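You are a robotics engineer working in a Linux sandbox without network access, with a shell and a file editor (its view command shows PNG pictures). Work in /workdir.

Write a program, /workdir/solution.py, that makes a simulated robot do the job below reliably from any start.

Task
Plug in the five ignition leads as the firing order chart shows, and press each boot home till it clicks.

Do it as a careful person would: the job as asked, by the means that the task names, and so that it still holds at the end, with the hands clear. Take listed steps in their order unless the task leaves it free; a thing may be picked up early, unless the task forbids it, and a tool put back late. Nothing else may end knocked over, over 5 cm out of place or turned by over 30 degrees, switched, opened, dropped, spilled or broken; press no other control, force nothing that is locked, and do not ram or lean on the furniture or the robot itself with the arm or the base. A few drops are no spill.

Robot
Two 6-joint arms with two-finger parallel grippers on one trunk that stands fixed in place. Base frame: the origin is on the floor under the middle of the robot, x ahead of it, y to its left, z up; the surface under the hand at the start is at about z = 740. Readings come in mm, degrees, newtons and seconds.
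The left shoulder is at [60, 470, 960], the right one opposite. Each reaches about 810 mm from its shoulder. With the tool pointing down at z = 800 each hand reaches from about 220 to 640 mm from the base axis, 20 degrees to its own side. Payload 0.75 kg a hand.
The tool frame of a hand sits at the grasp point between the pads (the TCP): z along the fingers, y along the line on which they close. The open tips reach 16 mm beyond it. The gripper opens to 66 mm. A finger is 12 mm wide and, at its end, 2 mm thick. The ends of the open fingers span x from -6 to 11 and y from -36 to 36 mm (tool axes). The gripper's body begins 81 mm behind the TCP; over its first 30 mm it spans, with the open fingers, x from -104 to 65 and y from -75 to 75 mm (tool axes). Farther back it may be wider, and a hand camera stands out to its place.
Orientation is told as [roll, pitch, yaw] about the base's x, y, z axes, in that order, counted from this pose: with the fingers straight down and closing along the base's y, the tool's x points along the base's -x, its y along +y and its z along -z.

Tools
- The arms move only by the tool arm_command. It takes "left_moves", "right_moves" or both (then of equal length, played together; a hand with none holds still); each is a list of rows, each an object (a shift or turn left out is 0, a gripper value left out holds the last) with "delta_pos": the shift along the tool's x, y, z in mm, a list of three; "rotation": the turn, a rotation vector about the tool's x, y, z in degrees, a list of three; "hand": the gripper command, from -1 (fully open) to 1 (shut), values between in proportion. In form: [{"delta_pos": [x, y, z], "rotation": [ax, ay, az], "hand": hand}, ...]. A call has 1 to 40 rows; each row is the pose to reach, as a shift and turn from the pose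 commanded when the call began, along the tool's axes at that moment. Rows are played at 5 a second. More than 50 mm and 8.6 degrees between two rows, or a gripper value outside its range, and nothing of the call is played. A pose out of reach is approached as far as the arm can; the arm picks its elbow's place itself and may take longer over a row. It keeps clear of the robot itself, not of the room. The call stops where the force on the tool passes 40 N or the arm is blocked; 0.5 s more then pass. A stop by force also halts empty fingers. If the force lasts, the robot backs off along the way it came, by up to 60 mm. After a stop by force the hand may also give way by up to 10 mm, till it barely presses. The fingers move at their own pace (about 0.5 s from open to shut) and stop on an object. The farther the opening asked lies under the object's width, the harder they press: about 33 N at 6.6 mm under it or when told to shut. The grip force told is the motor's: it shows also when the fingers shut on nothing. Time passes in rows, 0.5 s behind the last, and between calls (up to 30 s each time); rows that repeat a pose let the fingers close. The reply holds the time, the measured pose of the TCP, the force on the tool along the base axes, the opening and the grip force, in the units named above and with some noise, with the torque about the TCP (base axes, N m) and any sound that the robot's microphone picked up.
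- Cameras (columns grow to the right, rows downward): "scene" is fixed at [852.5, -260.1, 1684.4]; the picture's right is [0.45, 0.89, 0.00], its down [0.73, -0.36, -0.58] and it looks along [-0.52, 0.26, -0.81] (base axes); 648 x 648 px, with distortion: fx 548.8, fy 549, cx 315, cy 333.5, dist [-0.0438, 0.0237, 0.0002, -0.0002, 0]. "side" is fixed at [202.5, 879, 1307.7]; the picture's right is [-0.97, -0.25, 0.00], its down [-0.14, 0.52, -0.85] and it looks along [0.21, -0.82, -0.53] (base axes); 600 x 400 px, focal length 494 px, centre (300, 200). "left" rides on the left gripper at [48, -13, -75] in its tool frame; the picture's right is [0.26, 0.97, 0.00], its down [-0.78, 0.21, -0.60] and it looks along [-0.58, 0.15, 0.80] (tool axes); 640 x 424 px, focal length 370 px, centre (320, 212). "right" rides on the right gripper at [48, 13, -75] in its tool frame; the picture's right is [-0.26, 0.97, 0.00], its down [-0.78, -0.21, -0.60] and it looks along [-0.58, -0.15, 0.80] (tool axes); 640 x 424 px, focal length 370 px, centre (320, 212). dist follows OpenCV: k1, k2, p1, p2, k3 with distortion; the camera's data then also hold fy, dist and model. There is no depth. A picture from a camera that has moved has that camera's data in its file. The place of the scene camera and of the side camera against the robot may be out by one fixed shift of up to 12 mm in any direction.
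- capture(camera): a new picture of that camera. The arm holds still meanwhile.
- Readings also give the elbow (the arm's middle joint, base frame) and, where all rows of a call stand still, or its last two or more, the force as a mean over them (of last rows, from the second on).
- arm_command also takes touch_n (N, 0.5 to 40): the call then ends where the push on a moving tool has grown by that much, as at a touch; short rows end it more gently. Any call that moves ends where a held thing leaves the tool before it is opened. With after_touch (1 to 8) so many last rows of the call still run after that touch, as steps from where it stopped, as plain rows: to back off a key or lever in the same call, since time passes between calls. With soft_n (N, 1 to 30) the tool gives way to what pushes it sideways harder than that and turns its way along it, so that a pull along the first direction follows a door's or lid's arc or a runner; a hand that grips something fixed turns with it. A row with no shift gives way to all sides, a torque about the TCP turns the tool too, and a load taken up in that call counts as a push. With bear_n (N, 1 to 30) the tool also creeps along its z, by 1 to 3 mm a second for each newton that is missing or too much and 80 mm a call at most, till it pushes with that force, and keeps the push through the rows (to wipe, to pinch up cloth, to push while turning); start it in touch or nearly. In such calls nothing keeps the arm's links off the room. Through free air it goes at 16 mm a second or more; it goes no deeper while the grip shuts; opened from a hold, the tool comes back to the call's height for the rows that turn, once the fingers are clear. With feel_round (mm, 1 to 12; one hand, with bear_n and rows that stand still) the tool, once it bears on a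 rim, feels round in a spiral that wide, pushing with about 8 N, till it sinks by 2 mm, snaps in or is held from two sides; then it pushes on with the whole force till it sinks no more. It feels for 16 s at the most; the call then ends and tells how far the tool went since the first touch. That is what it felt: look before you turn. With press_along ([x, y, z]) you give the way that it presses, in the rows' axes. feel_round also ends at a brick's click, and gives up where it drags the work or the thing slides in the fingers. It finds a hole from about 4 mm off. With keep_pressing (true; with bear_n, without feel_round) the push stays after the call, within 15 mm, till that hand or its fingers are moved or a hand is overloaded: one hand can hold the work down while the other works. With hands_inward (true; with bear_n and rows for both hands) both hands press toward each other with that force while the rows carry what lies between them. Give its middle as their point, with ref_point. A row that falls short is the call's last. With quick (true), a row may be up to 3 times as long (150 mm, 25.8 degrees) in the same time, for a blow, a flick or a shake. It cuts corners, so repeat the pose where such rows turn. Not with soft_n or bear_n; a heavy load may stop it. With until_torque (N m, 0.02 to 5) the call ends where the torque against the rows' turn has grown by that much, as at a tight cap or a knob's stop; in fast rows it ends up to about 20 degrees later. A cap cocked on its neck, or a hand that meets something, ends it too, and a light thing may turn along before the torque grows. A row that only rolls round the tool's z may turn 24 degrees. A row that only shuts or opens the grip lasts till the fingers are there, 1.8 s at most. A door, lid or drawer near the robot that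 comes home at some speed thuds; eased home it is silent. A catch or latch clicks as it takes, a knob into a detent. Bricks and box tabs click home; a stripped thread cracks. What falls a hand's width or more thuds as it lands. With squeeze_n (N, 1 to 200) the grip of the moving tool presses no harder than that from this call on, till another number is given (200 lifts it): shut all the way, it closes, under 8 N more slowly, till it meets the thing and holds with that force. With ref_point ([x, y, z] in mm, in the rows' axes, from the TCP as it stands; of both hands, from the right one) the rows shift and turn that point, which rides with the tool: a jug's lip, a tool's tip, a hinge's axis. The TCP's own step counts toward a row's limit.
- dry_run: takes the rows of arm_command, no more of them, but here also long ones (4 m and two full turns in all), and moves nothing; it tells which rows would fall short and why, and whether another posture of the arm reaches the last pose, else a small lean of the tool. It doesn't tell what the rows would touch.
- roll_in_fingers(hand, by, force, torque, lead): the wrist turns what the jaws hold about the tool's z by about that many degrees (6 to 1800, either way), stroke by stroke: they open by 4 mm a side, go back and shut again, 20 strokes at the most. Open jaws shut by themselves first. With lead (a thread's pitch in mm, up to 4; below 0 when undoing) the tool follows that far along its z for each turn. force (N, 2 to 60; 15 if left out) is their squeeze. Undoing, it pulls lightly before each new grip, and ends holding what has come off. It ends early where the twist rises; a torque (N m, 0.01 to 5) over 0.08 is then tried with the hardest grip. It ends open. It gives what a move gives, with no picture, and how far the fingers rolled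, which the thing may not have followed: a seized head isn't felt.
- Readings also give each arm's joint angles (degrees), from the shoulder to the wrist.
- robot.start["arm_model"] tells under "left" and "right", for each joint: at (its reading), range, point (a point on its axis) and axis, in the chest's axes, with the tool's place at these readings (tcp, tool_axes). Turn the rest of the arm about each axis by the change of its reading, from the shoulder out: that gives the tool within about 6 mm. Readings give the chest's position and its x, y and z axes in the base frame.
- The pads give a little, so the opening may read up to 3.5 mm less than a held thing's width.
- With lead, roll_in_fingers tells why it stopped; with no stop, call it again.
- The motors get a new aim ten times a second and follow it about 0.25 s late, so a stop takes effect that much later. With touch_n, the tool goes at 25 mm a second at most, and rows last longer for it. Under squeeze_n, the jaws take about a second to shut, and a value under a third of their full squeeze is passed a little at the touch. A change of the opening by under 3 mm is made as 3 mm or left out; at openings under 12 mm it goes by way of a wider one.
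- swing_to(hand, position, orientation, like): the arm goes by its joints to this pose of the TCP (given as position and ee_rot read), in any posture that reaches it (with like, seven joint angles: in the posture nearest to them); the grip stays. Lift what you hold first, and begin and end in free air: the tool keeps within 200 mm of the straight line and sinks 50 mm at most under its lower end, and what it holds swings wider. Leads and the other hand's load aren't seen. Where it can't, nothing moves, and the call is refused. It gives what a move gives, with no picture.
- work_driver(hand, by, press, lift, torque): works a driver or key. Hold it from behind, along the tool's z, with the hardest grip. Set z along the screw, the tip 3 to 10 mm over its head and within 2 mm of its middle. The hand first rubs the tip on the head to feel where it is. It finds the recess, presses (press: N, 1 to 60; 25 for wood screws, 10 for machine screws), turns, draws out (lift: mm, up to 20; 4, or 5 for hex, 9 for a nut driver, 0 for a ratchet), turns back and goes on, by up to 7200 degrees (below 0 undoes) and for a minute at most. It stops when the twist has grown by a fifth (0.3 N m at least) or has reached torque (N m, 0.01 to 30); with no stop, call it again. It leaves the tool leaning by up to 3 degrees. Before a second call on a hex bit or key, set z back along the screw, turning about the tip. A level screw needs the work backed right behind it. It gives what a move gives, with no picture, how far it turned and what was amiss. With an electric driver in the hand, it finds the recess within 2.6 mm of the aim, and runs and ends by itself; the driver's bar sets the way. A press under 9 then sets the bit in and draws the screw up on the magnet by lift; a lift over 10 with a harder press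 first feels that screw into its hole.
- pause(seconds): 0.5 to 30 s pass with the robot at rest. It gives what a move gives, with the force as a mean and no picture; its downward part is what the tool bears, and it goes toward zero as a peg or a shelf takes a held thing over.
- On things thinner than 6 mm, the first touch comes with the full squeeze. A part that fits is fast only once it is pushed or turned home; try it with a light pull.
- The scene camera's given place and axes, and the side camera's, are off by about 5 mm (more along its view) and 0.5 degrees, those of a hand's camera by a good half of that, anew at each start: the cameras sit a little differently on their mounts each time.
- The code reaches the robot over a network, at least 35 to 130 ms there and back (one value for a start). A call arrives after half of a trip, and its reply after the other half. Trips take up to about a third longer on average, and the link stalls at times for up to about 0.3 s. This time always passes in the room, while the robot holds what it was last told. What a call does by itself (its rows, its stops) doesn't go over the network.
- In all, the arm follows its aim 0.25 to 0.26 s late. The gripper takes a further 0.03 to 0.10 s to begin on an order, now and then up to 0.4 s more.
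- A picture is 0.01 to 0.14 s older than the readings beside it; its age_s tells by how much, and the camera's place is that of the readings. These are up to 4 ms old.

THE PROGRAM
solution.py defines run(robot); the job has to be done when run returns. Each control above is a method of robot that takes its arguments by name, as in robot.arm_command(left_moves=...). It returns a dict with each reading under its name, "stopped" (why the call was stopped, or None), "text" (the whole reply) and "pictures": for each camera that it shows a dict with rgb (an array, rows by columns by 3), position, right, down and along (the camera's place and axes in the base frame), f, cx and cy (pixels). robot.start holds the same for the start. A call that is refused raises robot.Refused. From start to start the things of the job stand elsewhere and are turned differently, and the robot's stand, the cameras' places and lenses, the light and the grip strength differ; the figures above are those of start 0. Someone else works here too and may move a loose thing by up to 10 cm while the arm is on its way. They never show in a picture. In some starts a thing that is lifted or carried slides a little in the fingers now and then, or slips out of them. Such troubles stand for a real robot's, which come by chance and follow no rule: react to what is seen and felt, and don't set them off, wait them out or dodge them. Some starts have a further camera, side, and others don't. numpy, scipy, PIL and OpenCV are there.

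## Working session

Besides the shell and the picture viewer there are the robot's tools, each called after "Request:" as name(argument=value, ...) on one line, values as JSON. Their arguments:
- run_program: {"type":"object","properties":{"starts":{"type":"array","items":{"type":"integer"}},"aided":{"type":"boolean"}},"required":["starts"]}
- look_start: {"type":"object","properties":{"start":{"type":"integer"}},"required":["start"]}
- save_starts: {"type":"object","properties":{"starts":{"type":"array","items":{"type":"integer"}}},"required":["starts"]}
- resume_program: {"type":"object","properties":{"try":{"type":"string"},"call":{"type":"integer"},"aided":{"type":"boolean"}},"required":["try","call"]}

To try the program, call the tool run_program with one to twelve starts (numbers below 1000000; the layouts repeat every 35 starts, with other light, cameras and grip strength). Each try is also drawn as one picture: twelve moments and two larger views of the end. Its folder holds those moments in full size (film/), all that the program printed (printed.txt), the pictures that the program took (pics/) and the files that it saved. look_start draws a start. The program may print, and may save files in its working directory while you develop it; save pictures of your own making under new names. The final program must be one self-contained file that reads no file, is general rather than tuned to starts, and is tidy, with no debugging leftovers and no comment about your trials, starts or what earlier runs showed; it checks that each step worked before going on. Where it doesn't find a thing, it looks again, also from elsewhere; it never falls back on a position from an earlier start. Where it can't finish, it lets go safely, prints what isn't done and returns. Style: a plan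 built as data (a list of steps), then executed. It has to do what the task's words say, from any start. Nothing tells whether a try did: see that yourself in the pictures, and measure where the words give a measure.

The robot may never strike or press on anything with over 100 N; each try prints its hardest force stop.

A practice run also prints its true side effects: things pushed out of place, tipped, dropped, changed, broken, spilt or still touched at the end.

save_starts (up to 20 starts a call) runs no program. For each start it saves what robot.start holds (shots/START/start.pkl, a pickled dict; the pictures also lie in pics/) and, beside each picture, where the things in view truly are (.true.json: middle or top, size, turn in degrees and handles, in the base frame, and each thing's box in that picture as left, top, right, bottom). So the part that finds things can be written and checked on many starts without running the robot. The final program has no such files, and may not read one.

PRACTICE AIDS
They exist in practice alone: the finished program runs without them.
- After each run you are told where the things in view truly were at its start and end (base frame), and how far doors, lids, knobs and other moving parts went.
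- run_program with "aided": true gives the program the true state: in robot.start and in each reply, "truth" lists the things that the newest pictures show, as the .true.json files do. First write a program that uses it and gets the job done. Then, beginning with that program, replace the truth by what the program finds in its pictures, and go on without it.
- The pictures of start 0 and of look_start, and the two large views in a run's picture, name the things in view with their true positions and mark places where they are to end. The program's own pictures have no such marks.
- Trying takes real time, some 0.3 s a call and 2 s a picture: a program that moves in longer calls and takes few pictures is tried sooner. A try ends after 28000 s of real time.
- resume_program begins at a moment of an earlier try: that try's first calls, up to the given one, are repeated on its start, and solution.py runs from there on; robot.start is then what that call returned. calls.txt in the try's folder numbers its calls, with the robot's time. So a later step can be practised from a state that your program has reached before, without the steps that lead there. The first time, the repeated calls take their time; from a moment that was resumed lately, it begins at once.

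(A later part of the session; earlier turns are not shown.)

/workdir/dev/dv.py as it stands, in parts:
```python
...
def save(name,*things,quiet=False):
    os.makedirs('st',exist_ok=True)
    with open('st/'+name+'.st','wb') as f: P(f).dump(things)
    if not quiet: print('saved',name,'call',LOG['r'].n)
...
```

Request:
run_program(starts=[297,332,367,402,268,303,338,373], aided=false)

```text
start 297: the program ran to its end; ended at 1606 s after 842 calls; force stops 0; side effects: none; picture: runs/073_start297/film.png
truly, at the start (base frame, mm): red ignition lead middle [531.0, 514.0, 744.0]; red short boot middle [405.0, 499.0, 748.0], turned 108.0 degrees; red long boot middle [410.0, 446.0, 749.0], turned 108.0 degrees; red ignition lead middle [498.0, 339.0, 746.0]; red short boot middle [374.0, 363.0, 748.0], turned 91.0 degrees; red long boot middle [363.0, 311.0, 749.0], turned 90.0 degrees; red ignition lead middle [442.0, -242.0, 744.0]; red short boot middle [326.0, -193.0, 748.0], turned 79.0 degrees; red long boot middle [304.0, -242.0, 749.0], turned 78.0 degrees; red ignition lead middle [477.0, -457.0, 744.0]; red short boot middle [382.0, -374.0, 748.0], turned 60.0 degrees; red long boot middle [346.0, -413.0, 749.0], turned 60.0 degrees; black ignition lead middle [268.0, 86.0, 744.0]; black short boot middle [263.0, 243.0, 748.0], turned 2.0 degrees; black short boot middle [274.0, -71.0, 748.0], turned -178.0 degrees
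truly, at the end (base frame, mm): red ignition lead middle [442.0, 93.0, 946.0]; red short boot middle [372.0, 84.0, 843.0], turned -159.0 degrees; red long boot middle [508.0, 93.0, 811.0], turned -82.0 degrees; red ignition lead middle [483.0, 335.0, 746.0]; red short boot middle [356.0, 360.0, 748.0], turned 90.0 degrees; red long boot middle [352.0, 313.0, 749.0], turned 86.0 degrees; red ignition lead middle [477.0, 73.0, 953.0]; red short boot middle [424.0, 136.0, 843.0], turned 53.0 degrees; red long boot middle [508.0, 7.0, 811.0], turned 96.0 degrees; red ignition lead middle [477.0, 4.0, 950.0]; red short boot middle [424.0, 84.0, 843.0], turned 46.0 degrees; red long boot middle [508.0, -78.0, 811.0], turned 89.0 degrees; black ignition lead middle [398.0, 39.0, 931.0]; black short boot middle [398.0, 110.0, 843.0], turned -16.0 degrees; black short boot middle [398.0, -40.0, 863.0], turned 142.0 degrees

start 332: the program ran to its end; ended at 967 s after 500 calls; force stops 0; side effects: none; picture: runs/073_start332/film.png
truly, at the start (base frame, mm): red ignition lead middle [531.0, 514.0, 744.0]; red short boot middle [405.0, 499.0, 748.0], turned 108.0 degrees; red long boot middle [410.0, 446.0, 749.0], turned 108.0 degrees; red ignition lead middle [498.0, 339.0, 746.0]; red short boot middle [374.0, 363.0, 748.0], turned 91.0 degrees; red long boot middle [363.0, 311.0, 749.0], turned 90.0 degrees; red ignition lead middle [442.0, -242.0, 744.0]; red short boot middle [326.0, -193.0, 748.0], turned 79.0 degrees; red long boot middle [304.0, -242.0, 749.0], turned 78.0 degrees; red ignition lead middle [477.0, -457.0, 744.0]; red short boot middle [382.0, -374.0, 748.0], turned 60.0 degrees; red long boot middle [346.0, -413.0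, 749.0], turned 60.0 degrees; black ignition lead middle [268.0, 86.0, 744.0]; black short boot middle [263.0, 243.0, 748.0], turned 2.0 degrees; black short boot middle [274.0, -71.0, 748.0], turned -178.0 degrees; firing order chart middle [668.0, 144.0, 874.0], turned -89.0 degrees
truly, at the end (base frame, mm): red ignition lead middle [444.0, 100.0, 949.0]; red short boot middle [372.0, 84.0, 843.0], turned 92.0 degrees; red long boot middle [508.0, 93.0, 811.0], turned -82.0 degrees; red ignition lead middle [451.0, 160.0, 941.0]; red short boot middle [372.0, 136.0, 843.0], turned -108.0 degrees; red long boot middle [508.0, 178.0, 811.0], turned -53.0 degrees; red ignition lead middle [478.0, 72.0, 953.0]; red short boot middle [424.0, 136.0, 843.0], turned 38.0 degrees; red long boot middle [508.0, 7.0, 811.0], turned 97.0 degrees; red ignition lead middle [469.0, 1.0, 950.0]; red short boot middle [424.0, 84.0, 843.0], turned 105.0 degrees; red long boot middle [508.0, -78.0, 811.0], turned 89.0 degrees; black ignition lead middle [395.0, 40.0, 931.0]; black short boot middle [398.0, 110.0, 843.0], turned -11.0 degrees; black short boot middle [398.0, -40.0, 863.0], turned 145.0 degrees

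start 367: the program ran to its end; ended at 1642 s after 744 calls; force stops 3, the hardest at 52 N; side effects: none; picture: runs/073_start367/film.png
truly, at the start (base frame, mm): red ignition lead middle [531.0, 514.0, 744.0]; red short boot middle [405.0, 499.0, 748.0], turned 108.0 degrees; red long boot middle [410.0, 446.0, 749.0], turned 108.0 degrees; red ignition lead middle [498.0, 339.0, 746.0]; red short boot middle [374.0, 363.0, 748.0], turned 91.0 degrees; red long boot middle [363.0, 311.0, 749.0], turned 90.0 degrees; red ignition lead middle [442.0, -242.0, 744.0]; red short boot middle [326.0, -193.0, 748.0], turned 79.0 degrees; red long boot middle [304.0, -242.0, 749.0], turned 78.0 degrees; red ignition lead middle [477.0, -457.0, 744.0]; red short boot middle [382.0, -374.0, 748.0], turned 60.0 degrees; red long boot middle [346.0, -413.0, 749.0], turned 60.0 degrees; black ignition lead middle [268.0, 86.0, 744.0]; black short boot middle [263.0, 243.0, 748.0], turned 2.0 degrees; black short boot middle [274.0, -71.0, 748.0], turned -178.0 degrees
truly, at the end (base frame, mm): red ignition lead middle [446.0, 99.0, 949.0]; red short boot middle [372.0, 84.0, 843.0], turned 91.0 degrees; red long boot middle [508.0, 93.0, 811.0], turned -82.0 degrees; red ignition lead middle [399.0, 331.0, 891.0]; red short boot middle [277.0, 325.0, 758.0], turned -112.0 degrees; red long boot middle [378.0, 356.0, 890.0], turned -48.0 degrees; red ignition lead middle [470.0, 68.0, 952.0]; red short boot middle [424.0, 136.0, 843.0], turned 115.0 degrees; red long boot middle [508.0, 7.0, 811.0], turned 97.0 degrees; red ignition lead middle [475.0, 4.0, 950.0]; red short boot middle [424.0, 84.0, 843.0], turned 75.0 degrees; red long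 boot middle [508.0, -77.0, 811.0], turned 90.0 degrees; black ignition lead middle [397.0, 39.0, 931.0]; black short boot middle [398.0, 110.0, 843.0], turned -15.0 degrees; black short boot middle [398.0, -40.0, 863.0], turned 73.0 degrees; firing order chart middle [356.0, 446.0, 821.0], turned 80.0 degrees

start 402: the program ran to its end; ended at 1906 s after 853 calls; force stops 2, the hardest at 56 N; side effects: spark lead a is still touched; ignition chart is still touched; picture: runs/073_start402/film.png
truly, at the start (base frame, mm): red ignition lead middle [531.0, 514.0, 744.0]; red short boot middle [405.0, 499.0, 748.0], turned 108.0 degrees; red long boot middle [410.0, 446.0, 749.0], turned 108.0 degrees; red ignition lead middle [498.0, 339.0, 746.0]; red short boot middle [374.0, 363.0, 748.0], turned 91.0 degrees; red long boot middle [363.0, 311.0, 749.0], turned 90.0 degrees; red ignition lead middle [442.0, -242.0, 744.0]; red short boot middle [326.0, -193.0, 748.0], turned 79.0 degrees; red long boot middle [304.0, -242.0, 749.0], turned 78.0 degrees; red ignition lead middle [477.0, -457.0, 744.0]; red short boot middle [382.0, -374.0, 748.0], turned 60.0 degrees; red long boot middle [346.0, -413.0, 749.0], turned 60.0 degrees; black ignition lead middle [268.0, 86.0, 744.0]; black short boot middle [263.0, 243.0, 748.0], turned 2.0 degrees; black short boot middle [274.0, -71.0, 748.0], turned -178.0 degrees
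truly, at the end (base frame, mm): red ignition lead middle [444.0, 100.0, 949.0]; red short boot middle [372.0, 84.0, 843.0], turned 92.0 degrees; red long boot middle [508.0, 93.0, 811.0], turned -83.0 degrees; red ignition lead middle [118.0, 134.0, 993.0]; red short boot middle [52.0, 96.0, 854.0], turned 64.0 degrees; red long boot middle [173.0, 245.0, 961.0], turned -123.0 degrees; red ignition lead middle [470.0, 69.0, 952.0]; red short boot middle [424.0, 136.0, 843.0], turned 114.0 degrees; red long boot middle [508.0, 7.0, 811.0], turned 97.0 degrees; red ignition lead middle [478.0, 4.0, 950.0]; red short boot middle [424.0, 84.0, 843.0], turned 33.0 degrees; red long boot middle [508.0, -78.0, 811.0], turned 90.0 degrees; black ignition lead middle [395.0, 40.0, 931.0]; black short boot middle [398.0, 110.0, 843.0], turned -15.0 degrees; black short boot middle [398.0, -40.0, 863.0], turned 138.0 degrees; firing order chart middle [195.0, 261.0, 906.0], turned 12.0 degrees

start 268: the program ran to its end; ended at 1144 s after 604 calls; force stops 0; side effects: none; picture: runs/073_start268/film.png
truly, at the start (base frame, mm): red ignition lead middle [476.0, 381.0, 744.0]; red short boot middle [355.0, 344.0, 748.0], turned 119.0 degrees; red long boot middle [369.0, 293.0, 749.0], turned 118.0 degrees; red ignition lead middle [408.0, 282.0, 745.0]; red short boot middle [288.0, 266.0, 748.0], turned 103.0 degrees; red long boot middle [288.0, 213.0, 749.0], turned 102.0 degrees; red ignition lead middle [496.0, -314.0, 747.0]; red short boot middle [378.0, -271.0, 748.0], turned 80.0 degrees; red long boot middle [358.0, -319.0, 749.0], turned 83.0 degrees; red ignition lead middle [389.0, -480.0, 744.0]; red short boot middle [278.0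, -419.0, 748.0], turned 73.0 degrees; red long boot middle [251.0, -466.0, 749.0], turned 72.0 degrees; black ignition lead middle [240.0, -135.0, 744.0]; black short boot middle [239.0, 22.0, 748.0], turned 0.0 degrees; black short boot middle [241.0, -292.0, 748.0], turned -180.0 degrees; firing order chart middle [667.0, -108.0, 873.0], turned -89.0 degrees
truly, at the end (base frame, mm): red ignition lead middle [440.0, 1.0, 943.0]; red short boot middle [372.0, -16.0, 843.0], turned -163.0 degrees; red long boot middle [508.0, -7.0, 811.0], turned -68.0 degrees; red ignition lead middle [487.0, -82.0, 947.0]; red short boot middle [424.0, -16.0, 843.0], turned 8.0 degrees; red long boot middle [508.0, -178.0, 811.0], turned 120.0 degrees; red ignition lead middle [445.0, 74.0, 948.0]; red short boot middle [372.0, 36.0, 843.0], turned 31.0 degrees; red long boot middle [508.0, 78.0, 811.0], turned 99.0 degrees; red ignition lead middle [475.0, -28.0, 952.0]; red short boot middle [424.0, 36.0, 843.0], turned 114.0 degrees; red long boot middle [508.0, -92.0, 811.0], turned 82.0 degrees; black ignition lead middle [398.0, -61.0, 931.0]; black short boot middle [398.0, 10.0, 843.0], turned -50.0 degrees; black short boot middle [398.0, -140.0, 863.0], turned 74.0 degrees

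start 303: the program ran to its end; ended at 1023 s after 544 calls; force stops 0; side effects: none; picture: runs/073_start303/film.png
truly, at the start (base frame, mm): red ignition lead middle [476.0, 381.0, 744.0]; red short boot middle [355.0, 344.0, 748.0], turned 119.0 degrees; red long boot middle [369.0, 293.0, 749.0], turned 118.0 degrees; red ignition lead middle [408.0, 282.0, 745.0]; red short boot middle [288.0, 266.0, 748.0], turned 103.0 degrees; red long boot middle [288.0, 213.0, 749.0], turned 102.0 degrees; red ignition lead middle [496.0, -314.0, 747.0]; red short boot middle [378.0, -271.0, 748.0], turned 80.0 degrees; red long boot middle [358.0, -319.0, 749.0], turned 83.0 degrees; red ignition lead middle [389.0, -480.0, 744.0]; red short boot middle [278.0, -419.0, 748.0], turned 73.0 degrees; red long boot middle [251.0, -466.0, 749.0], turned 72.0 degrees; black ignition lead middle [240.0, -135.0, 744.0]; black short boot middle [239.0, 22.0, 748.0], turned 0.0 degrees; black short boot middle [241.0, -292.0, 748.0], turned -180.0 degrees; firing order chart middle [667.0, -108.0, 873.0], turned -89.0 degrees
truly, at the end (base frame, mm): red ignition lead middle [440.0, 1.0, 944.0]; red short boot middle [372.0, -16.0, 843.0], turned -180.0 degrees; red long boot middle [508.0, -7.0, 811.0], turned -68.0 degrees; red ignition lead middle [490.0, -83.0, 947.0]; red short boot middle [424.0, -16.0, 843.0], turned 8.0 degrees; red long boot middle [508.0, -178.0, 811.0], turned 96.0 degrees; red ignition lead middle [433.0, 73.0, 950.0]; red short boot middle [372.0, 36.0, 843.0], turned 30.0 degrees; red long boot middle [508.0, 78.0, 811.0], turned -83.0 degrees; red ignition lead middle [475.0, -26.0, 952.0]; red short boot middle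 [424.0, 36.0, 843.0], turned 109.0 degrees; red long boot middle [508.0, -93.0, 811.0], turned 82.0 degrees; black ignition lead middle [397.0, -61.0, 931.0]; black short boot middle [398.0, 10.0, 843.0], turned -52.0 degrees; black short boot middle [398.0, -140.0, 863.0], turned 77.0 degrees

start 338: the program ran to its end; ended at 1168 s after 613 calls; force stops 0; side effects: none; picture: runs/073_start338/film.png
truly, at the start (base frame, mm): red ignition lead middle [476.0, 381.0, 744.0]; red short boot middle [355.0, 344.0, 748.0], turned 119.0 degrees; red long boot middle [369.0, 293.0, 749.0], turned 118.0 degrees; red ignition lead middle [408.0, 282.0, 745.0]; red short boot middle [288.0, 266.0, 748.0], turned 103.0 degrees; red long boot middle [288.0, 213.0, 749.0], turned 102.0 degrees; red ignition lead middle [496.0, -314.0, 747.0]; red short boot middle [378.0, -271.0, 748.0], turned 80.0 degrees; red long boot middle [358.0, -319.0, 749.0], turned 83.0 degrees; red ignition lead middle [389.0, -480.0, 744.0]; red short boot middle [278.0, -419.0, 748.0], turned 73.0 degrees; red long boot middle [251.0, -466.0, 749.0], turned 72.0 degrees; black ignition lead middle [240.0, -135.0, 744.0]; black short boot middle [239.0, 22.0, 748.0], turned 0.0 degrees; black short boot middle [241.0, -292.0, 748.0], turned -180.0 degrees; firing order chart middle [667.0, -108.0, 873.0], turned -89.0 degrees
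truly, at the end (base frame, mm): red ignition lead middle [483.0, -98.0, 949.0]; red short boot middle [424.0, -16.0, 843.0], turned 8.0 degrees; red long boot middle [508.0, -177.0, 811.0], turned 41.0 degrees; red ignition lead middle [487.0, -12.0, 950.0]; red short boot middle [424.0, 36.0, 843.0], turned 23.0 degrees; red long boot middle [508.0, -93.0, 812.0], turned 86.0 degrees; red ignition lead middle [428.0, 82.0, 944.0]; red short boot middle [372.0, 36.0, 843.0], turned 28.0 degrees; red long boot middle [508.0, 78.0, 811.0], turned -120.0 degrees; red ignition lead middle [447.0, 8.0, 948.0]; red short boot middle [372.0, -16.0, 843.0], turned 16.0 degrees; red long boot middle [508.0, -7.0, 811.0], turned -81.0 degrees; black ignition lead middle [398.0, -59.0, 931.0]; black short boot middle [398.0, 10.0, 843.0], turned 13.0 degrees; black short boot middle [398.0, -140.0, 863.0], turned 82.0 degrees

start 373: the program ran to its end; ended at 1069 s after 577 calls; force stops 0; side effects: none; picture: runs/073_start373/film.png
truly, at the start (base frame, mm): red ignition lead middle [476.0, 381.0, 744.0]; red short boot middle [355.0, 344.0, 748.0], turned 119.0 degrees; red long boot middle [369.0, 293.0, 749.0], turned 118.0 degrees; red ignition lead middle [408.0, 282.0, 745.0]; red short boot middle [288.0, 266.0, 748.0], turned 103.0 degrees; red long boot middle [288.0, 213.0, 749.0], turned 102.0 degrees; red ignition lead middle [496.0, -314.0, 747.0]; red short boot middle [378.0, -271.0, 748.0], turned 80.0 degrees; red long boot middle [358.0, -319.0, 749.0], turned 83.0 degrees; red ignition lead middle [389.0, -480.0, 744.0]; red short boot middle [278.0, -419.0, 748.0], turned 73.0 degrees; red long boot middle [251.0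, -466.0, 749.0], turned 72.0 degrees; black ignition lead middle [240.0, -135.0, 744.0]; black short boot middle [239.0, 22.0, 748.0], turned 0.0 degrees; black short boot middle [241.0, -292.0, 748.0], turned -180.0 degrees; firing order chart middle [667.0, -108.0, 873.0], turned -89.0 degrees
truly, at the end (base frame, mm): red ignition lead middle [441.0, 0.0, 943.0]; red short boot middle [372.0, -16.0, 843.0], turned -169.0 degrees; red long boot middle [508.0, -7.0, 811.0], turned -67.0 degrees; red ignition lead middle [490.0, -83.0, 947.0]; red short boot middle [424.0, -16.0, 843.0], turned 8.0 degrees; red long boot middle [508.0, -177.0, 811.0], turned 88.0 degrees; red ignition lead middle [433.0, 73.0, 950.0]; red short boot middle [372.0, 36.0, 843.0], turned 30.0 degrees; red long boot middle [508.0, 78.0, 811.0], turned -74.0 degrees; red ignition lead middle [476.0, -28.0, 952.0]; red short boot middle [424.0, 36.0, 843.0], turned 107.0 degrees; red long boot middle [508.0, -93.0, 811.0], turned 82.0 degrees; black ignition lead middle [398.0, -62.0, 931.0]; black short boot middle [398.0, 10.0, 843.0], turned -15.0 degrees; black short boot middle [398.0, -140.0, 863.0], turned 36.0 degrees
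```

```bash
cd /workdir; for s in 297 367 402 332; do echo "=========== $s"; cat runs/073_start$s/printed.txt | cut -c1-170 | head -20; grep -nE "pinch|outer|chart|drawn|fetch|stopped|grasp|TROUBLE|Trouble" runs/073_start$s/log.txt | cut -c1-190 | head -${N:-75}; done
```

```text
=========== 297
28:== the chart find_chart call 39 t=73 cpu=7
29:chart [172. 32.3 6.3] 1.08 0.50
33:== red lead 3 fetch call 39 t=73 cpu=23
39:grasp Grasp(angle=np.int64(49), roll=0, bite=7.5, opening=34.0)
105:== red lead 4 fetch call 124 t=232 cpu=31
111:grasp Grasp(angle=np.int64(49), roll=0, bite=7.5, opening=34.0)
177:== red lead 2 fetch call 206 t=376 cpu=41
181:v38@210 pinch 162 10.33
183:v39@212 outer False [([-22.76, 252.68, 9.38], 0.85, np.False_), ([-23. , 252.59, 9.4 ], 0.88, np.False_)]
195:grasp Grasp(angle=np.int64(49), roll=0, bite=7.5, opening=34.0)
260:== black lead fetch call 318 t=568 cpu=56
266:grasp Grasp(angle=np.int64(55), roll=0, bite=7.5, opening=34.0)
327:== red lead 1 fetch call 398 t=717 cpu=72
343:v74@414 pinch 162 11.15
345:v75@416 outer False [([-18. , 253.27, 7.66], 0.23, np.False_), ([-22.91, 252.77, 9.3 ], 0.92, np.False_)]
349:grasp Grasp(angle=np.int64(60), roll=0, bite=7.5, opening=34.0)
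351:red lead 1: the lead lies against the chart, and the chart cannot be held
362:== red lead 1 fetch call 430 t=766 cpu=74
382:v85@451 chart [170.4 29. 6.3] 2.4 0.22
385:v86@454 pinch 159 10.24
387:v87@456 outer False [([-32.47, 252.85, 9.38], 1.0, np.False_), ([-32.28, 252.06, 9.57], 0.92, np.False_)]
391:grasp Grasp(angle=np.int64(60), roll=0, bite=7.5, opening=34.0)
393:red lead 1: the lead lies against the chart, and the chart cannot be held
404:== red lead 1 fetch call 473 t=847 cpu=78
422:v97@492 chart [175.7 30.3 6.3] 5.60 0.24
425:v98@495 pinch 159 9.79
427:v99@497 outer False [([-41.87, 250.43, 9.47], 0.86, np.False_), ([-41.7 , 250.63, 8.85], 0.91, np.False_)]
431:grasp Grasp(angle=np.int64(60), roll=0, bite=7.5, opening=34.0)
433:red lead 1: the lead lies against the chart, and the chart cannot be held
444:== red lead 1 fetch call 510 t=924 cpu=84
462:v109@529 chart [175.7 30.3 6.3] 5.64 0.24
465:v110@532 pinch 159 10.39
467:v111@534 outer False [([-41.76, 250.16, 9.59], 0.85, np.False_), ([-41.59, 250.44, 9.31], 0.91, np.False_)]
471:grasp Grasp(angle=np.int64(60), roll=0, bite=7.5, opening=34.0)
473:red lead 1: the lead lies against the chart, and the chart cannot be held
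484:== red lead 1 fetch call 545 t=995 cpu=90
502:v121@564 chart [175.7 30.3 6.3] 5.64 0.24
505:v122@567 pinch 159 9.72
507:v123@569 outer False [([-40.49, 250.75, 6.94], 0.58, np.False_), ([-41.59, 250.3 , 9.06], 0.90, np.False_)]
511:grasp Grasp(angle=np.int64(60), roll=0, bite=7.5, opening=34.0)
513:red lead 1: the lead lies against the chart, and the chart cannot be held
524:== red lead 1 fetch call 580 t=1067 cpu=96
542:v133@599 chart [175.7 30.3 6.3] 5.64 0.24
545:v134@602 pinch 159 9.75
547:v135@604 outer False [([-42.18, 250.14, 9.51], 0.86, np.False_), ([-41.74, 250.39, 8.96], 0.96, np.False_)]
551:grasp Grasp(angle=np.int64(60), roll=0, bite=7.5, opening=34.0)
553:red lead 1: the lead lies against the chart, and the chart cannot be held
564:== red lead 1 fetch call 618 t=1144 cpu=101
582:v145@637 chart [175.7 30.3 6.3] 5.64 0.23
585:v146@640 pinch 159 10.78
587:v147@642 outer False [([-41.69, 249.97, 9.72], 0.91, np.False_), ([-41.4 , 250.15, 9.34], 0.90, np.False_)]
591:grasp Grasp(angle=np.int64(60), roll=0, bite=7.5, opening=34.0)
593:red lead 1: the lead lies against the chart, and the chart cannot be held
604:== red lead 1 fetch call 652 t=1215 cpu=107
624:v157@673 chart [175.7 31. 6.3] 5.60 0.23
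627:v158@676 pinch 162 10.50
629:v159@678 outer False [([-41.1 , 249.55, 9.07], 0.90, np.False_), ([-41.22, 249.55, 9.43], 0.94, np.False_)]
633:grasp Grasp(angle=np.int64(60), roll=0, bite=7.5, opening=34.0)
635:red lead 1: the lead lies against the chart, and the chart cannot be held
646:== red lead 1 fetch call 693 t=1302 cpu=113
666:v169@714 chart [175.7 30.3 6.3] 5.60 0.23
669:v170@717 pinch 159 9.81
671:v171@719 outer False [([-41.13, 249.64, 9.17], 0.90, np.False_), ([-41.19, 249.84, 9.42], 0.93, np.False_)]
675:grasp Grasp(angle=np.int64(60), roll=0, bite=7.5, opening=34.0)
677:red lead 1: the lead lies against the chart, and the chart cannot be held
688:== red lead 1 fetch call 731 t=1380 cpu=119
706:v181@750 chart [175.7 31. 6.3] 5.60 0.23
709:v182@753 pinch 162 10.25
711:v183@755 outer False [([-40.9 , 249.68, 9.48], 0.83, np.False_), ([-40.98, 250.1 , 9.41], 0.90, np.False_)]
715:grasp Grasp(angle=np.int64(60), roll=0, bite=7.5, opening=34.0)
717:red lead 1: the lead lies against the chart, and the chart cannot be held
728:== red lead 1 fetch call 766 t=1452 cpu=125
748:v193@787 chart [175.7 30.3 6.3] 5.60 0.24
751:v194@790 pinch 159 10.16
753:v195@792 outer False [([-41.83, 250.01, 9.64], 0.85, np.False_), ([-41.49, 250.29, 8.93], 0.90, np.False_)]
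=========== 367
28:== the chart find_chart call 39 t=79 cpu=12
29:chart [172. 32.3 6.3] 1.08 0.51
33:== red lead 3 fetch call 39 t=79 cpu=27
39:grasp Grasp(angle=np.int64(49), roll=0, bite=7.5, opening=34.0)
105:== red lead 4 fetch call 119 t=236 cpu=36
112:v26@126 pinch 162 10.35
114:v27@128 outer False [([-20.93, 201.17, 10.17], 0.99, np.False_), ([-20.73, 201.63, 9.71], 0.99, np.False_)]
120:grasp Grasp(angle=np.int64(49), roll=0, bite=7.5, opening=34.0)
184:== red lead 2 fetch call 210 t=402 cpu=49
188:v42@214 pinch 162 11.07
190:v43@216 outer False [([-18.88, 253.93, 7.1 ], 0.30, np.False_), ([-22.46, 253.19, 9.46], 0.89, np.False_)]
202:grasp Grasp(angle=np.int64(49), roll=0, bite=7.5, opening=34.0)
280:== black lead fetch call 317 t=594 cpu=69
286:grasp Grasp(angle=np.int64(55), roll=0, bite=7.5, opening=34.0)
347:== red lead 1 fetch call 396 t=739 cpu=84
363:v78@412 pinch 162 10.85
365:v79@414 outer False [([-22.54, 252.94, 9.53], 0.79, np.False_), ([-22.24, 253.16, 9.45], 0.95, np.False_)]
369:grasp Grasp(angle=np.int64(60), roll=0, bite=7.5, opening=34.0)
371:red lead 1: the lead lies against the chart, and the chart cannot be held
382:== red lead 1 fetch call 428 t=790 cpu=86
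402:v89@449 chart [169.3 29.7 6.3] 2.0 0.23
405:v90@452 pinch 159 10.21
407:v91@454 outer False [([-31.57, 258.06, 9.92], 0.78, np.False_), ([-31.48, 258.12, 9.11], 0.89, np.False_)]
411:grasp Grasp(angle=np.int64(60), roll=0, bite=7.5, opening=34.0)
413:red lead 1: the lead lies against the chart, and the chart cannot be held
424:== red lead 1 fetch call 467 t=870 cpu=90
442:v101@486 chart [172. 30.3 6.3] 3.08 0.22
447:grasp Grasp(angle=np.int64(49), roll=0, bite=7.5, opening=34.0)
523:  [538 arm_command] {'stopped': 'stopped in row 9 (left hand): the force on the tool passed its limit at 47 N (the readings are from after the stop); the commanded pose is now the measur
525:red lead 1: the left arm was stopped: stopped in row 9 (left hand): the force on the tool passed its limit at 47 N (the readings are from after the stop); the commanded pose is now the m
536:== red lead 1 fetch call 542 t=1076 cpu=108
628:grasp Grasp(angle=np.int64(49), roll=0, bite=7.5, opening=34.0)
703:  [647 arm_command] {'stopped': 'stopped in row 9 (left hand): the force on the tool passed its limit at 46 N (the readings are from after the stop); the commanded pose is now the measur
705:red lead 1: the left arm was stopped: stopped in row 9 (left hand): the force on the tool passed its limit at 46 N (the readings are from after the stop); the commanded pose is now the m
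716:== red lead 1 fetch call 651 t=1383 cpu=275
808:grasp Grasp(angle=np.int64(49), roll=0, bite=7.5, opening=34.0)
852:  [740 arm_command] {'stopped': 'stopped in row 10 (left hand): the force on the tool passed its limit at 52 N (the readings are from after the stop); the commanded pose is now the measu
854:the hands: the left arm was stopped: stopped in row 10 (left hand): the force on the tool passed its limit at 52 N (the readings are from after the stop); the commanded pose is now the m
=========== 402
28:== the chart find_chart call 39 t=73 cpu=7
29:chart [172. 32.3 6.3] 1.08 0.50
33:== red lead 3 fetch call 39 t=73 cpu=23
39:grasp Grasp(angle=np.int64(49), roll=0, bite=7.5, opening=34.0)
103:== red lead 4 fetch call 120 t=231 cpu=32
109:grasp Grasp(angle=np.int64(49), roll=0, bite=7.5, opening=34.0)
179:== red lead 2 fetch call 207 t=383 cpu=43
183:v38@211 pinch 162 10.22
185:v39@213 outer False [([-22.96, 252.45, 9.7 ], 0.77, np.False_), ([-22.5 , 252.83, 8.97], 0.86, np.False_)]
197:grasp Grasp(angle=np.int64(49), roll=0, bite=7.5, opening=34.0)
288:== black lead fetch call 332 t=611 cpu=69
294:grasp Grasp(angle=np.int64(55), roll=0, bite=7.5, opening=34.0)
361:== red lead 1 fetch call 435 t=792 cpu=85
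377:v79@451 pinch 160 10.36
379:v80@453 outer False [([-22.53, 252.92, 9.45], 0.80, np.False_), ([-22.38, 252.68, 8.88], 0.91, np.False_)]
383:grasp Grasp(angle=np.int64(60), roll=0, bite=7.5, opening=34.0)
386:chart held 15 78 [-1.76 2.12 -1.85] [19.1 14.93 0.94]
387:chart held 15 78 [-2.06 2.14 -2.03] [-0.74 1.64 4.36]
388:chart held 15 78 [-2.18 2.27 -2.32] [ 6.29 8.34 11.5 ]
389:chart held 15 78 [-2.22 1.55 -2.15] [ 9.24 10.53 14.67]
390:chart held 15 78 [-3.39 0.5 -2.32] [-2.51 2.29 15. ]
391:chart held 15 78 [-3.19 -0.02 -2.43] [ 4.35 5.77 18.25]
392:chart held 15 78 [-3.1 -0.8 -2.19] [-8.85 -1.19 18.92]
393:chart held 15 78 [-2.77 -2.47 -2.21] [13.56 14.21 25.04]
394:drawn [ 78.23 418.71 30.57] [-0.4 3.97 0.73] [10.04 -3.19 -5.72] [ 324.8 -162.47 275.31] [ 5.96 9.71 24.63]
395:drawn [ 73.29 424.25 31.43] [-0.66 8.85 -0.13] [10.91 -4.72 -5.72] [ 324.83 -162.51 275.29] [ 5.42 9.29 24.55]
396:drawn [ 71.38 428.22 32.68] [-3.96 15.29 -1.38] [11.87 -8.43 -5.49] [ 324.8 -162.47 275.31] [ 4.29 8.56 24.58]
397:drawn [ 68.62 431.19 31.22] [-6.41 22.74 0.08] [ 12.54 -10.69 -5.35] [ 324.71 -162.37 275.31] [ 2.54 7.53 24.39]
398:drawn [ 66.01 434.37 32.28] [-9.01 29.98 -0.98] [ 13.9 -13.7 -5.19] [ 324.42 -161.99 275.3 ] [ 2.34 6.86 24.52]
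399:drawn [ 62.98 439.44 31.34] [-11.18 35.33 -0.04] [ 13.96 -15.94 -5.68] [ 324.14 -161.6 275.4 ] [ 1.96 6.6 24.63]
400:drawn [ 59.85 444.1 30.99] [-13.26 41.08 0.31] [ 14.51 -18.43 -5.5 ] [ 323.74 -161.38 275.31] [ 2.04 6.12 24.64]
401:drawn [ 58.43 449.29 30.83] [-17.06 46.31 0.47] [ 15.28 -21.24 -5.44] [ 323.66 -161.32 275.4 ] [ 0.53 5.65 24.41]
402:drawn [ 54. 460.25 31.33] [-17.83 45.76 -0.03] [ 14.38 -19.94 -4.97] [ 319.99 -155.34 275.92] [ 1.99 7.95 24.05]
403:drawn [ 52.8 463.54 30.69] [-21.84 52.89 0.61] [ 15.26 -23.21 -5.06] [ 319.54 -154.99 275.81] [ 2.35 8.51 24.79]
404:  [487 arm_command] {'stopped': 'stopped in row 3 (left hand): the arm was blocked; the commanded pose is now the measured one'}
405:red lead 1: the left arm was stopped: stopped in row 3 (left hand): the arm was blocked; the commanded pose is now the measured one
417:== red lead 1 fetch call 495 t=898 cpu=89
423:v85@502 chart [161. 54. 6.3] 0.92 0.17
428:v87@508 chart [161. 54. 6.3] 0.92 0.18
429:the chart is not to be seen
432:v88@511 pinch 162 0.0
436:grasp Grasp(angle=np.int64(49), roll=0, bite=7.5, opening=34.0)
522:  [564 arm_command] {'stopped': 'stopped in row 9 (left hand): the force on the tool passed its limit at 56 N (the readings are from after the stop); the commanded pose is now the measur
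524:red lead 1: the left arm was stopped: stopped in row 9 (left hand): the force on the tool passed its limit at 56 N (the readings are from after the stop); the commanded pose is now the m
534:== red lead 1 fetch call 566 t=1093 cpu=105
626:grasp Grasp(angle=np.int64(49), roll=0, bite=7.5, opening=34.0)
772:  [694 arm_command] {'stopped': 'stopped in row 7 (left hand): the force on the tool passed its limit at 48 N (the readings are from after the stop); the commanded pose is now the measur
774:red lead 1: the left arm was stopped: stopped in row 7 (left hand): the force on the tool passed its limit at 48 N (the readings are from after the stop); the commanded pose is now the m
785:== red lead 1 fetch call 698 t=1477 cpu=230
884:== red lead 1 fetch call 751 t=1622 cpu=292
983:== red lead 1 fetch call 803 t=1768 cpu=357
=========== 332
28:== the chart find_chart call 39 t=73 cpu=7
29:chart [172.7 32.3 6.3] 1.08 0.50
33:== red lead 3 fetch call 39 t=73 cpu=23
39:grasp Grasp(angle=np.int64(49), roll=0, bite=7.5, opening=34.0)
105:== red lead 4 fetch call 117 t=224 cpu=31
111:grasp Grasp(angle=np.int64(49), roll=0, bite=7.5, opening=34.0)
176:== red lead 2 fetch call 187 t=355 cpu=44
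180:v38@191 pinch 162 8.55
182:v39@193 outer False [([-23.02, 252.76, 8.7 ], 0.73, np.False_), ([-22.8 , 252.77, 8.88], 0.82, np.False_)]
194:grasp Grasp(angle=np.int64(49), roll=0, bite=7.5, opening=34.0)
274:== black lead fetch call 285 t=543 cpu=68
280:grasp Grasp(angle=np.int64(55), roll=0, bite=7.5, opening=34.0)
342:== red lead 1 fetch call 358 t=682 cpu=84
358:v76@374 pinch 162 9.23
360:v77@376 outer False [([-23.11, 253.06, 9.04], 0.89, np.False_)]
364:grasp Grasp(angle=np.int64(60), roll=0, bite=7.5, opening=34.0)
367:chart held 15 78 [-0.77 0.43 0. ] [12.68 11.27 -0.07]
368:chart held 15 78 [-0.28 0.04 -2.14] [13.34 11.08 6.37]
369:chart held 15 78 [-2.21 -0.7 -2.7 ] [ 9.88 11.15 11.71]
370:chart held 15 78 [-2.68 -1.03 -2.89] [-6.7 -1.01 11.66]
371:chart held 15 78 [-2.24 -2.02 -2.8 ] [-7.21 -3.36 14.2 ]
372:chart held 15 78 [-2.57 -2.1 -2.89] [-1.44 2.94 17.54]
373:chart held 15 78 [-2.38 -2.56 -2.85] [ 5.43 9.24 20.69]
374:chart held 15 78 [-2.29 -3.07 -2.86] [ 7.87 11.23 23.33]
375:drawn [ 81.08 420.22 32.92] [-2.55 2.46 -1.62] [ 9.88 -3.17 -6.02] [ 325.91 -163.41 274.75] [ 5.15 9.75 23.49]
376:drawn [ 77.33 425.66 33.35] [-4.01 7.44 -2.05] [10.88 -4.72 -5.54] [ 325.91 -163.51 274.75] [ 5.29 10.08 23.39]
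377:drawn [ 74.21 428.82 34. ] [-6.1 14.69 -2.7 ] [11.08 -7.63 -5.68] [ 326.01 -163.61 274.75] [ 4.13 8.68 23.33]
378:drawn [ 71.9 431.98 34.55] [-8.99 21.95 -3.25] [ 12.47 -10.28 -5.6 ] [ 325.91 -163.61 274.75] [ 3.45 8.39 23.1 ]
379:drawn [ 69.99 434.56 33.61] [-12.29 29.79 -2.31] [ 14.04 -13.35 -5.72] [ 325.82 -163.41 274.85] [ 3.22 8.59 23.65]
380:drawn [ 66.85 441.51 34.42] [-14.36 33.26 -3.12] [ 14.14 -14.62 -5.67] [ 325.48 -162.77 274.86] [ 2.57 7.33 22.94]
381:drawn [ 64.61 446.28 34.15] [-17.32 38.9 -2.85] [ 15.05 -16.71 -5.88] [ 325.39 -162.67 274.96] [ 2.41 7.39 23.2 ]
382:drawn [ 60.05 458.71 34.55] [-17.98 36.88 -3.25] [ 14.29 -16.97 -5.52] [ 324.09 -160.74 275.27] [ 2.45 7.93 23.33]
383:drawn [ 39.94 505.45 35.93] [-3.07 0.56 -4.63] [ 12.95 -13.38 -4.51] [ 322.61 -158.43 275.27] [ 1.61 7.27 23.29]
384:drawn [ 33.53 517.29 34.68] [-1.87 -0.86 -3.38] [ 7.53 0.05 -4.29] [ 322.83 -158.86 275.26] [ 1.93 6.6 23.66]
385:drawn [ 27.15 528.11 33.4 ] [-0.7 -1.26 -2.1 ] [ 8.24 0.75 -5.93] [ 323.02 -159.05 275.26] [ 1.62 5.94 23.67]
386:drawn [ 21.79 538.64 33.02] [-0.55 -1.37 -1.72] [ 8.11 0.57 -5.84] [ 323.09 -159.21 275.28] [ 0.36 5.59 23.7 ]
399:grasp Grasp(angle=np.int64(49), roll=0, bite=7.5, opening=34.0)
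```

```bash
cd /workdir; cat dev/sv.py; ls runs/073_start402/pics | sed -n 1,400p | grep png | tr '\n' ' ' | cut -c1-2500; grep -n "CHART\|def seek_chart" -A1 src/b_shapes.py src/c_view.py | head -80
```

```text
import sys; from dv import *; from util import sheet
d='/workdir/runs/'+sys.argv[1]; V=views(d); k=float(sys.argv[3]) if len(sys.argv)>3 else .7
idx=eval('np.r_['+sys.argv[2]+']')
ims=[]
for i in idx:
    im=cv2.resize(V[i][2],None,fx=k,fy=k,interpolation=cv2.INTER_AREA); cv2.putText(im,str(V[i][0]),(4,18),0,.6,(255,255,0),2); ims.append(im)
sheet(ims,min(len(ims),max(2,int(2.3/k))),'a')
000_left.png 000_right.png 000_scene.png 000_side.png 007_left.png 008_left.png 012_left.png 015_left.png 019_left.png 023_left.png 027_left.png 032_right.png 033_right.png 037_right.png 041_right.png 045_right.png 049_right.png 054_right.png 056_right.png 060_right.png 072_left.png 077_left.png 080_left.png 082_left.png 086_left.png 088_left.png 090_right.png 091_left.png 096_left.png 124_right.png 149_right.png 151_right.png 155_right.png 167_left.png 172_left.png 174_left.png 177_left.png 180_left.png 184_left.png 186_right.png 187_left.png 191_left.png 216_right.png 245_left.png 247_left.png 249_left.png 251_left.png 254_right.png 257_left.png 260_left.png 266_left.png 276_right.png 280_right.png 283_right.png 285_right.png 289_right.png 292_right.png 294_right.png 298_right.png 303_right.png 305_left.png 306_right.png 313_right.png 336_left.png 349_left.png 378_left.png 380_left.png 383_left.png 395_right.png 399_right.png 401_right.png 403_right.png 409_right.png 416_right.png 418_left.png 419_right.png 422_right.png 438_right.png 461_left.png 486_left.png 488_left.png 490_right.png 493_left.png 496_right.png 498_left.png 500_left.png 502_left.png 504_left.png 508_left.png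 548_left.png 550_left.png 553_right.png 556_left.png 559_right.png 562_left.png 565_left.png 567_left.png 578_right.png 580_right.png 582_right.png 584_right.png 594_right.png 597_right.png 599_right.png 601_right.png 609_right.png 611_right.png 613_right.png 615_right.png 623_left.png 628_right.png 631_left.png 633_right.png 636_left.png 639_right.png 641_left.png 644_right.png 647_left.png 650_right.png 653_left.png 657_right.png 660_left.png 663_right.png 666_left.png 669_right.png 672_left.png 675_right.png 679_left.png 682_left.png 691_right.png 693_right.png 695_right.png 697_right.png 707_right.png 710_right.png 712_right.png 715_right.png 717_right.png 720_right.png 722_right.png 724_right.png 728_right.png 730_right.png 733_right.png 735_right.png 737_right.png 744_right.png 746_right.png 748_right.png 751_right.png 760_left.png 764_right.png 767_left.png 769_right.png 772_left.png 775_right.png 777_left.png 780_right.png 783_left.png 786_right.png 790_left.png 793_right.png 796_left.png 799_right.png 802_left.png 805_right.png 808_left.png 811_right.png 815_left.png 818_right.png 821_left.png 823_right.png 826_left.png 829_right.png 831_left.png 834_right.png 837_left.png 840_right.png 843_left.png 846_right.png 849_left.png 852_right.png 856_left.png 859_right.png 862_le
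src/b_shapes.py:151:CHART_HALF, CHART_HEIGHT = 210, 300
src/b_shapes.py:152:CHART_EDGES = joined([rectangle(CHART_HEIGHT / 2 * Z, CHART_HALF * Y, CHART_HEIGHT / 2 * Z, 16),
src/b_shapes.py-153-                      circle(np.array([0, 112, 96]), X, 52, 12), circle(np.array([0, -3, 96]), X, 21.5, 9)])
--
src/c_view.py:193:def seek_chart(views):
src/c_view.py-194-    """Search behind the engine for the chart: its pose, and how well its edges show (0 to 1)."""
--
src/c_view.py:203:            points = (places[:, None] + apply(frame, CHART_EDGES[0])).reshape(-1, 3)
src/c_view.py:204:            tangents = np.tile(CHART_EDGES[1] @ frame[:3, :3].T, (len(places), 1))
src/c_view.py-205-            for view, edges in zip(views, maps):
```

```bash
cd /workdir; cat dev/dv.py; cat dev/rec.py | head -60
```

```text
"""Development helpers: logs, saved views and saved states."""
import sol, rec, pickle, copy, time, traceback, io, sys, os, re
from sol import *
LOG={'n':0,'base':0}
def fmt(x):
    return re.sub(r'np\.float(?:64|32)\(([^)]*)\)',r'\1',re.sub(r'array\((\[[^)]*\])\)',r'\1',re.sub(r'(\d\.\d\d)\d+',r'\1',re.sub(r' +',' ',str(x)))))
def instrument(robot,base=0):
    out=sys.stdout; rec.tolog(); r=rec.Rec(robot); r.n=base; f=open('V.pk','wb'); look=Arm.look; LOG['r']=r; LOG['out']=out
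    def look2(a):
        v=look(a); pickle.dump((LOG['n'],a.name,v.rgb,v.pose,a.tool,a.width,a.hold if a.boot else None,a.boot and tuple(a.boot),a.tan,v.focal,v.centre),f); f.flush()
        print(f'v{LOG["n"]}@{r.n}',end=' '); LOG['n']+=1; return v
    Arm.look=look2
    def note(*w):
        if w[0]=='==':
            if r.last.get('time',0)>1900 and w[2]=='clear_hands': raise Cap
            w+=(f'call {r.n} t={r.last.get("time",0):.0f} cpu={time.process_time():.0f}',)
            if LOG.get('job') and LOG['job'].arms: save(f's{r.n}',LOG['job'],quiet=True)
        print(*[fmt(x) for x in w])
    sol.note=note
    init=Job.__init__
    def init2(s,robot): init(s,robot); LOG['job']=s
    Job.__init__=init2
    return r
class P(pickle.Pickler):
    def persistent_id(s,o): return 'robot' if isinstance(o,rec.Rec) else None
def save(name,*things,quiet=False):
    os.makedirs('st',exist_ok=True)
    with open('st/'+name+'.st','wb') as f: P(f).dump(things)
    if not quiet: print('saved',name,'call',LOG['r'].n)
def load(path,robot=None):
    class U(pickle.Unpickler):
        def persistent_load(s,i): return robot
    out=U(open(path,'rb')).load(); LOG['job']=out[0]; return out
def views(d):
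    out=[]
    with open(d+'/V.pk','rb') as f:
        while True:
            try: out.append(pickle.load(f))
            except Exception: return out
def truth(r,tag=''):
    t=r.capture(camera='scene').get('truth') or []
    print(tag,[(x['name'].split()[0][0]+x['name'].split()[1][0],x['centre'],x.get('tilt')) for x in t if 'boot' in x['name']])
class Cap(BaseException): pass
def full(robot):
    robot=instrument(robot)
    try: sol.run(robot)
    except Cap: print('capped: time')
    except Exception: traceback.print_exc(file=sys.stdout); save('crash',LOG['job'])
def resume(robot,run,call):
    """Go on from a saved step."""
    robot=instrument(robot,call); job,=load(f'/workdir/runs/{run}/st/s{call}.st',robot)
    prep=sol.Job; sol.Job=lambda robot: job; ex=sol.execute
    sol.execute=lambda steps: None if steps[0].topic in('the engine','the left arm','the right arm') or (steps[0].topic=='the order' and job.order) else (setattr(sol,'Job',prep),ex(steps))[1]
    try: sol.run(robot)
    except Exception: traceback.print_exc(file=sys.stdout); sol.Job=prep; save('crash',job)
"""Development wrapper: records replies, logs to a file, saves and restores state for resumed tries."""
import pickle, os, sys, time, numpy as np
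np.set_printoptions(suppress=True,linewidth=220,precision=2)
class Rec:
    def __init__(s,robot):
        s._r=robot; s.start=robot.start; s.Refused=robot.Refused; s.n=0; s.f=open('rec.pk','wb'); s.last=robot.start; s.truth=robot.start.get('truth')
        pickle.dump(('start',{},{k:v for k,v in robot.start.items() if k!='pictures'}),s.f)
    def __getattr__(s,name):
        def call(**kw):
            s.n+=1
            r=getattr(s._r,name)(**kw); pickle.dump((name,kw,{k:v for k,v in r.items() if k not in('pictures','text')}),s.f); s.f.flush(); s.last=r
            if r.get('truth') is not None: s.truth=r['truth']
            ex={k:v for k,v in r.items() if not k.startswith(('left_','right_','left joints','right joints','chest','text','pictures','time','truth','taken')) and v}
            ex={k:v for k,v in ex.items() if not k.startswith(('stopped in','stops so','all rows','dry'))}
            if ex and name!='dry_run': print(f'  [{s.n} {name}]',str(ex)[:230])
            return r
        return call
def tolog(): sys.stdout=open('log.txt','w',buffering=1)
def load(d):
    out=[]
    with open(d+'/rec.pk','rb') as f:
        while True:
            try: out.append(pickle.load(f))
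            except Exception: return out
def save_state(arms,extra=None,name='state.pk'):
    pickle.dump(([dict(a.__dict__,robot=None) for a in arms],extra),open(name,'wb'))
def load_state(path,robot,cls):
    S=pickle.load(open(path,'rb'))
    D,extra=S if isinstance(S,tuple) else (S,None)
    arms=[]
    for d in D:
        a=cls.__new__(cls); a.trim=np.zeros((2,6)); a.__dict__.update(d); a.robot=robot; arms.append(a)
    return arms,extra
```

```bash
cd /workdir; python3 -c "
from PIL import Image
n=[('073_start402','000_scene.png'),('073_start402','000_side.png'),('073_start402','498_left.png'),('073_start402','500_left.png'),('073_start402','553_right.png'),('073_start402','562_left.png')]
a=[Image.open('runs/%s/pics/%s'%x).convert('RGB') for x in n]
o=Image.new('RGB',(1928,648+424));
for k,i in enumerate(a):o.paste(i,((k%3)*644,(k//3)*648))
o.save('v/a.png')"
```

```text
(no output)
```

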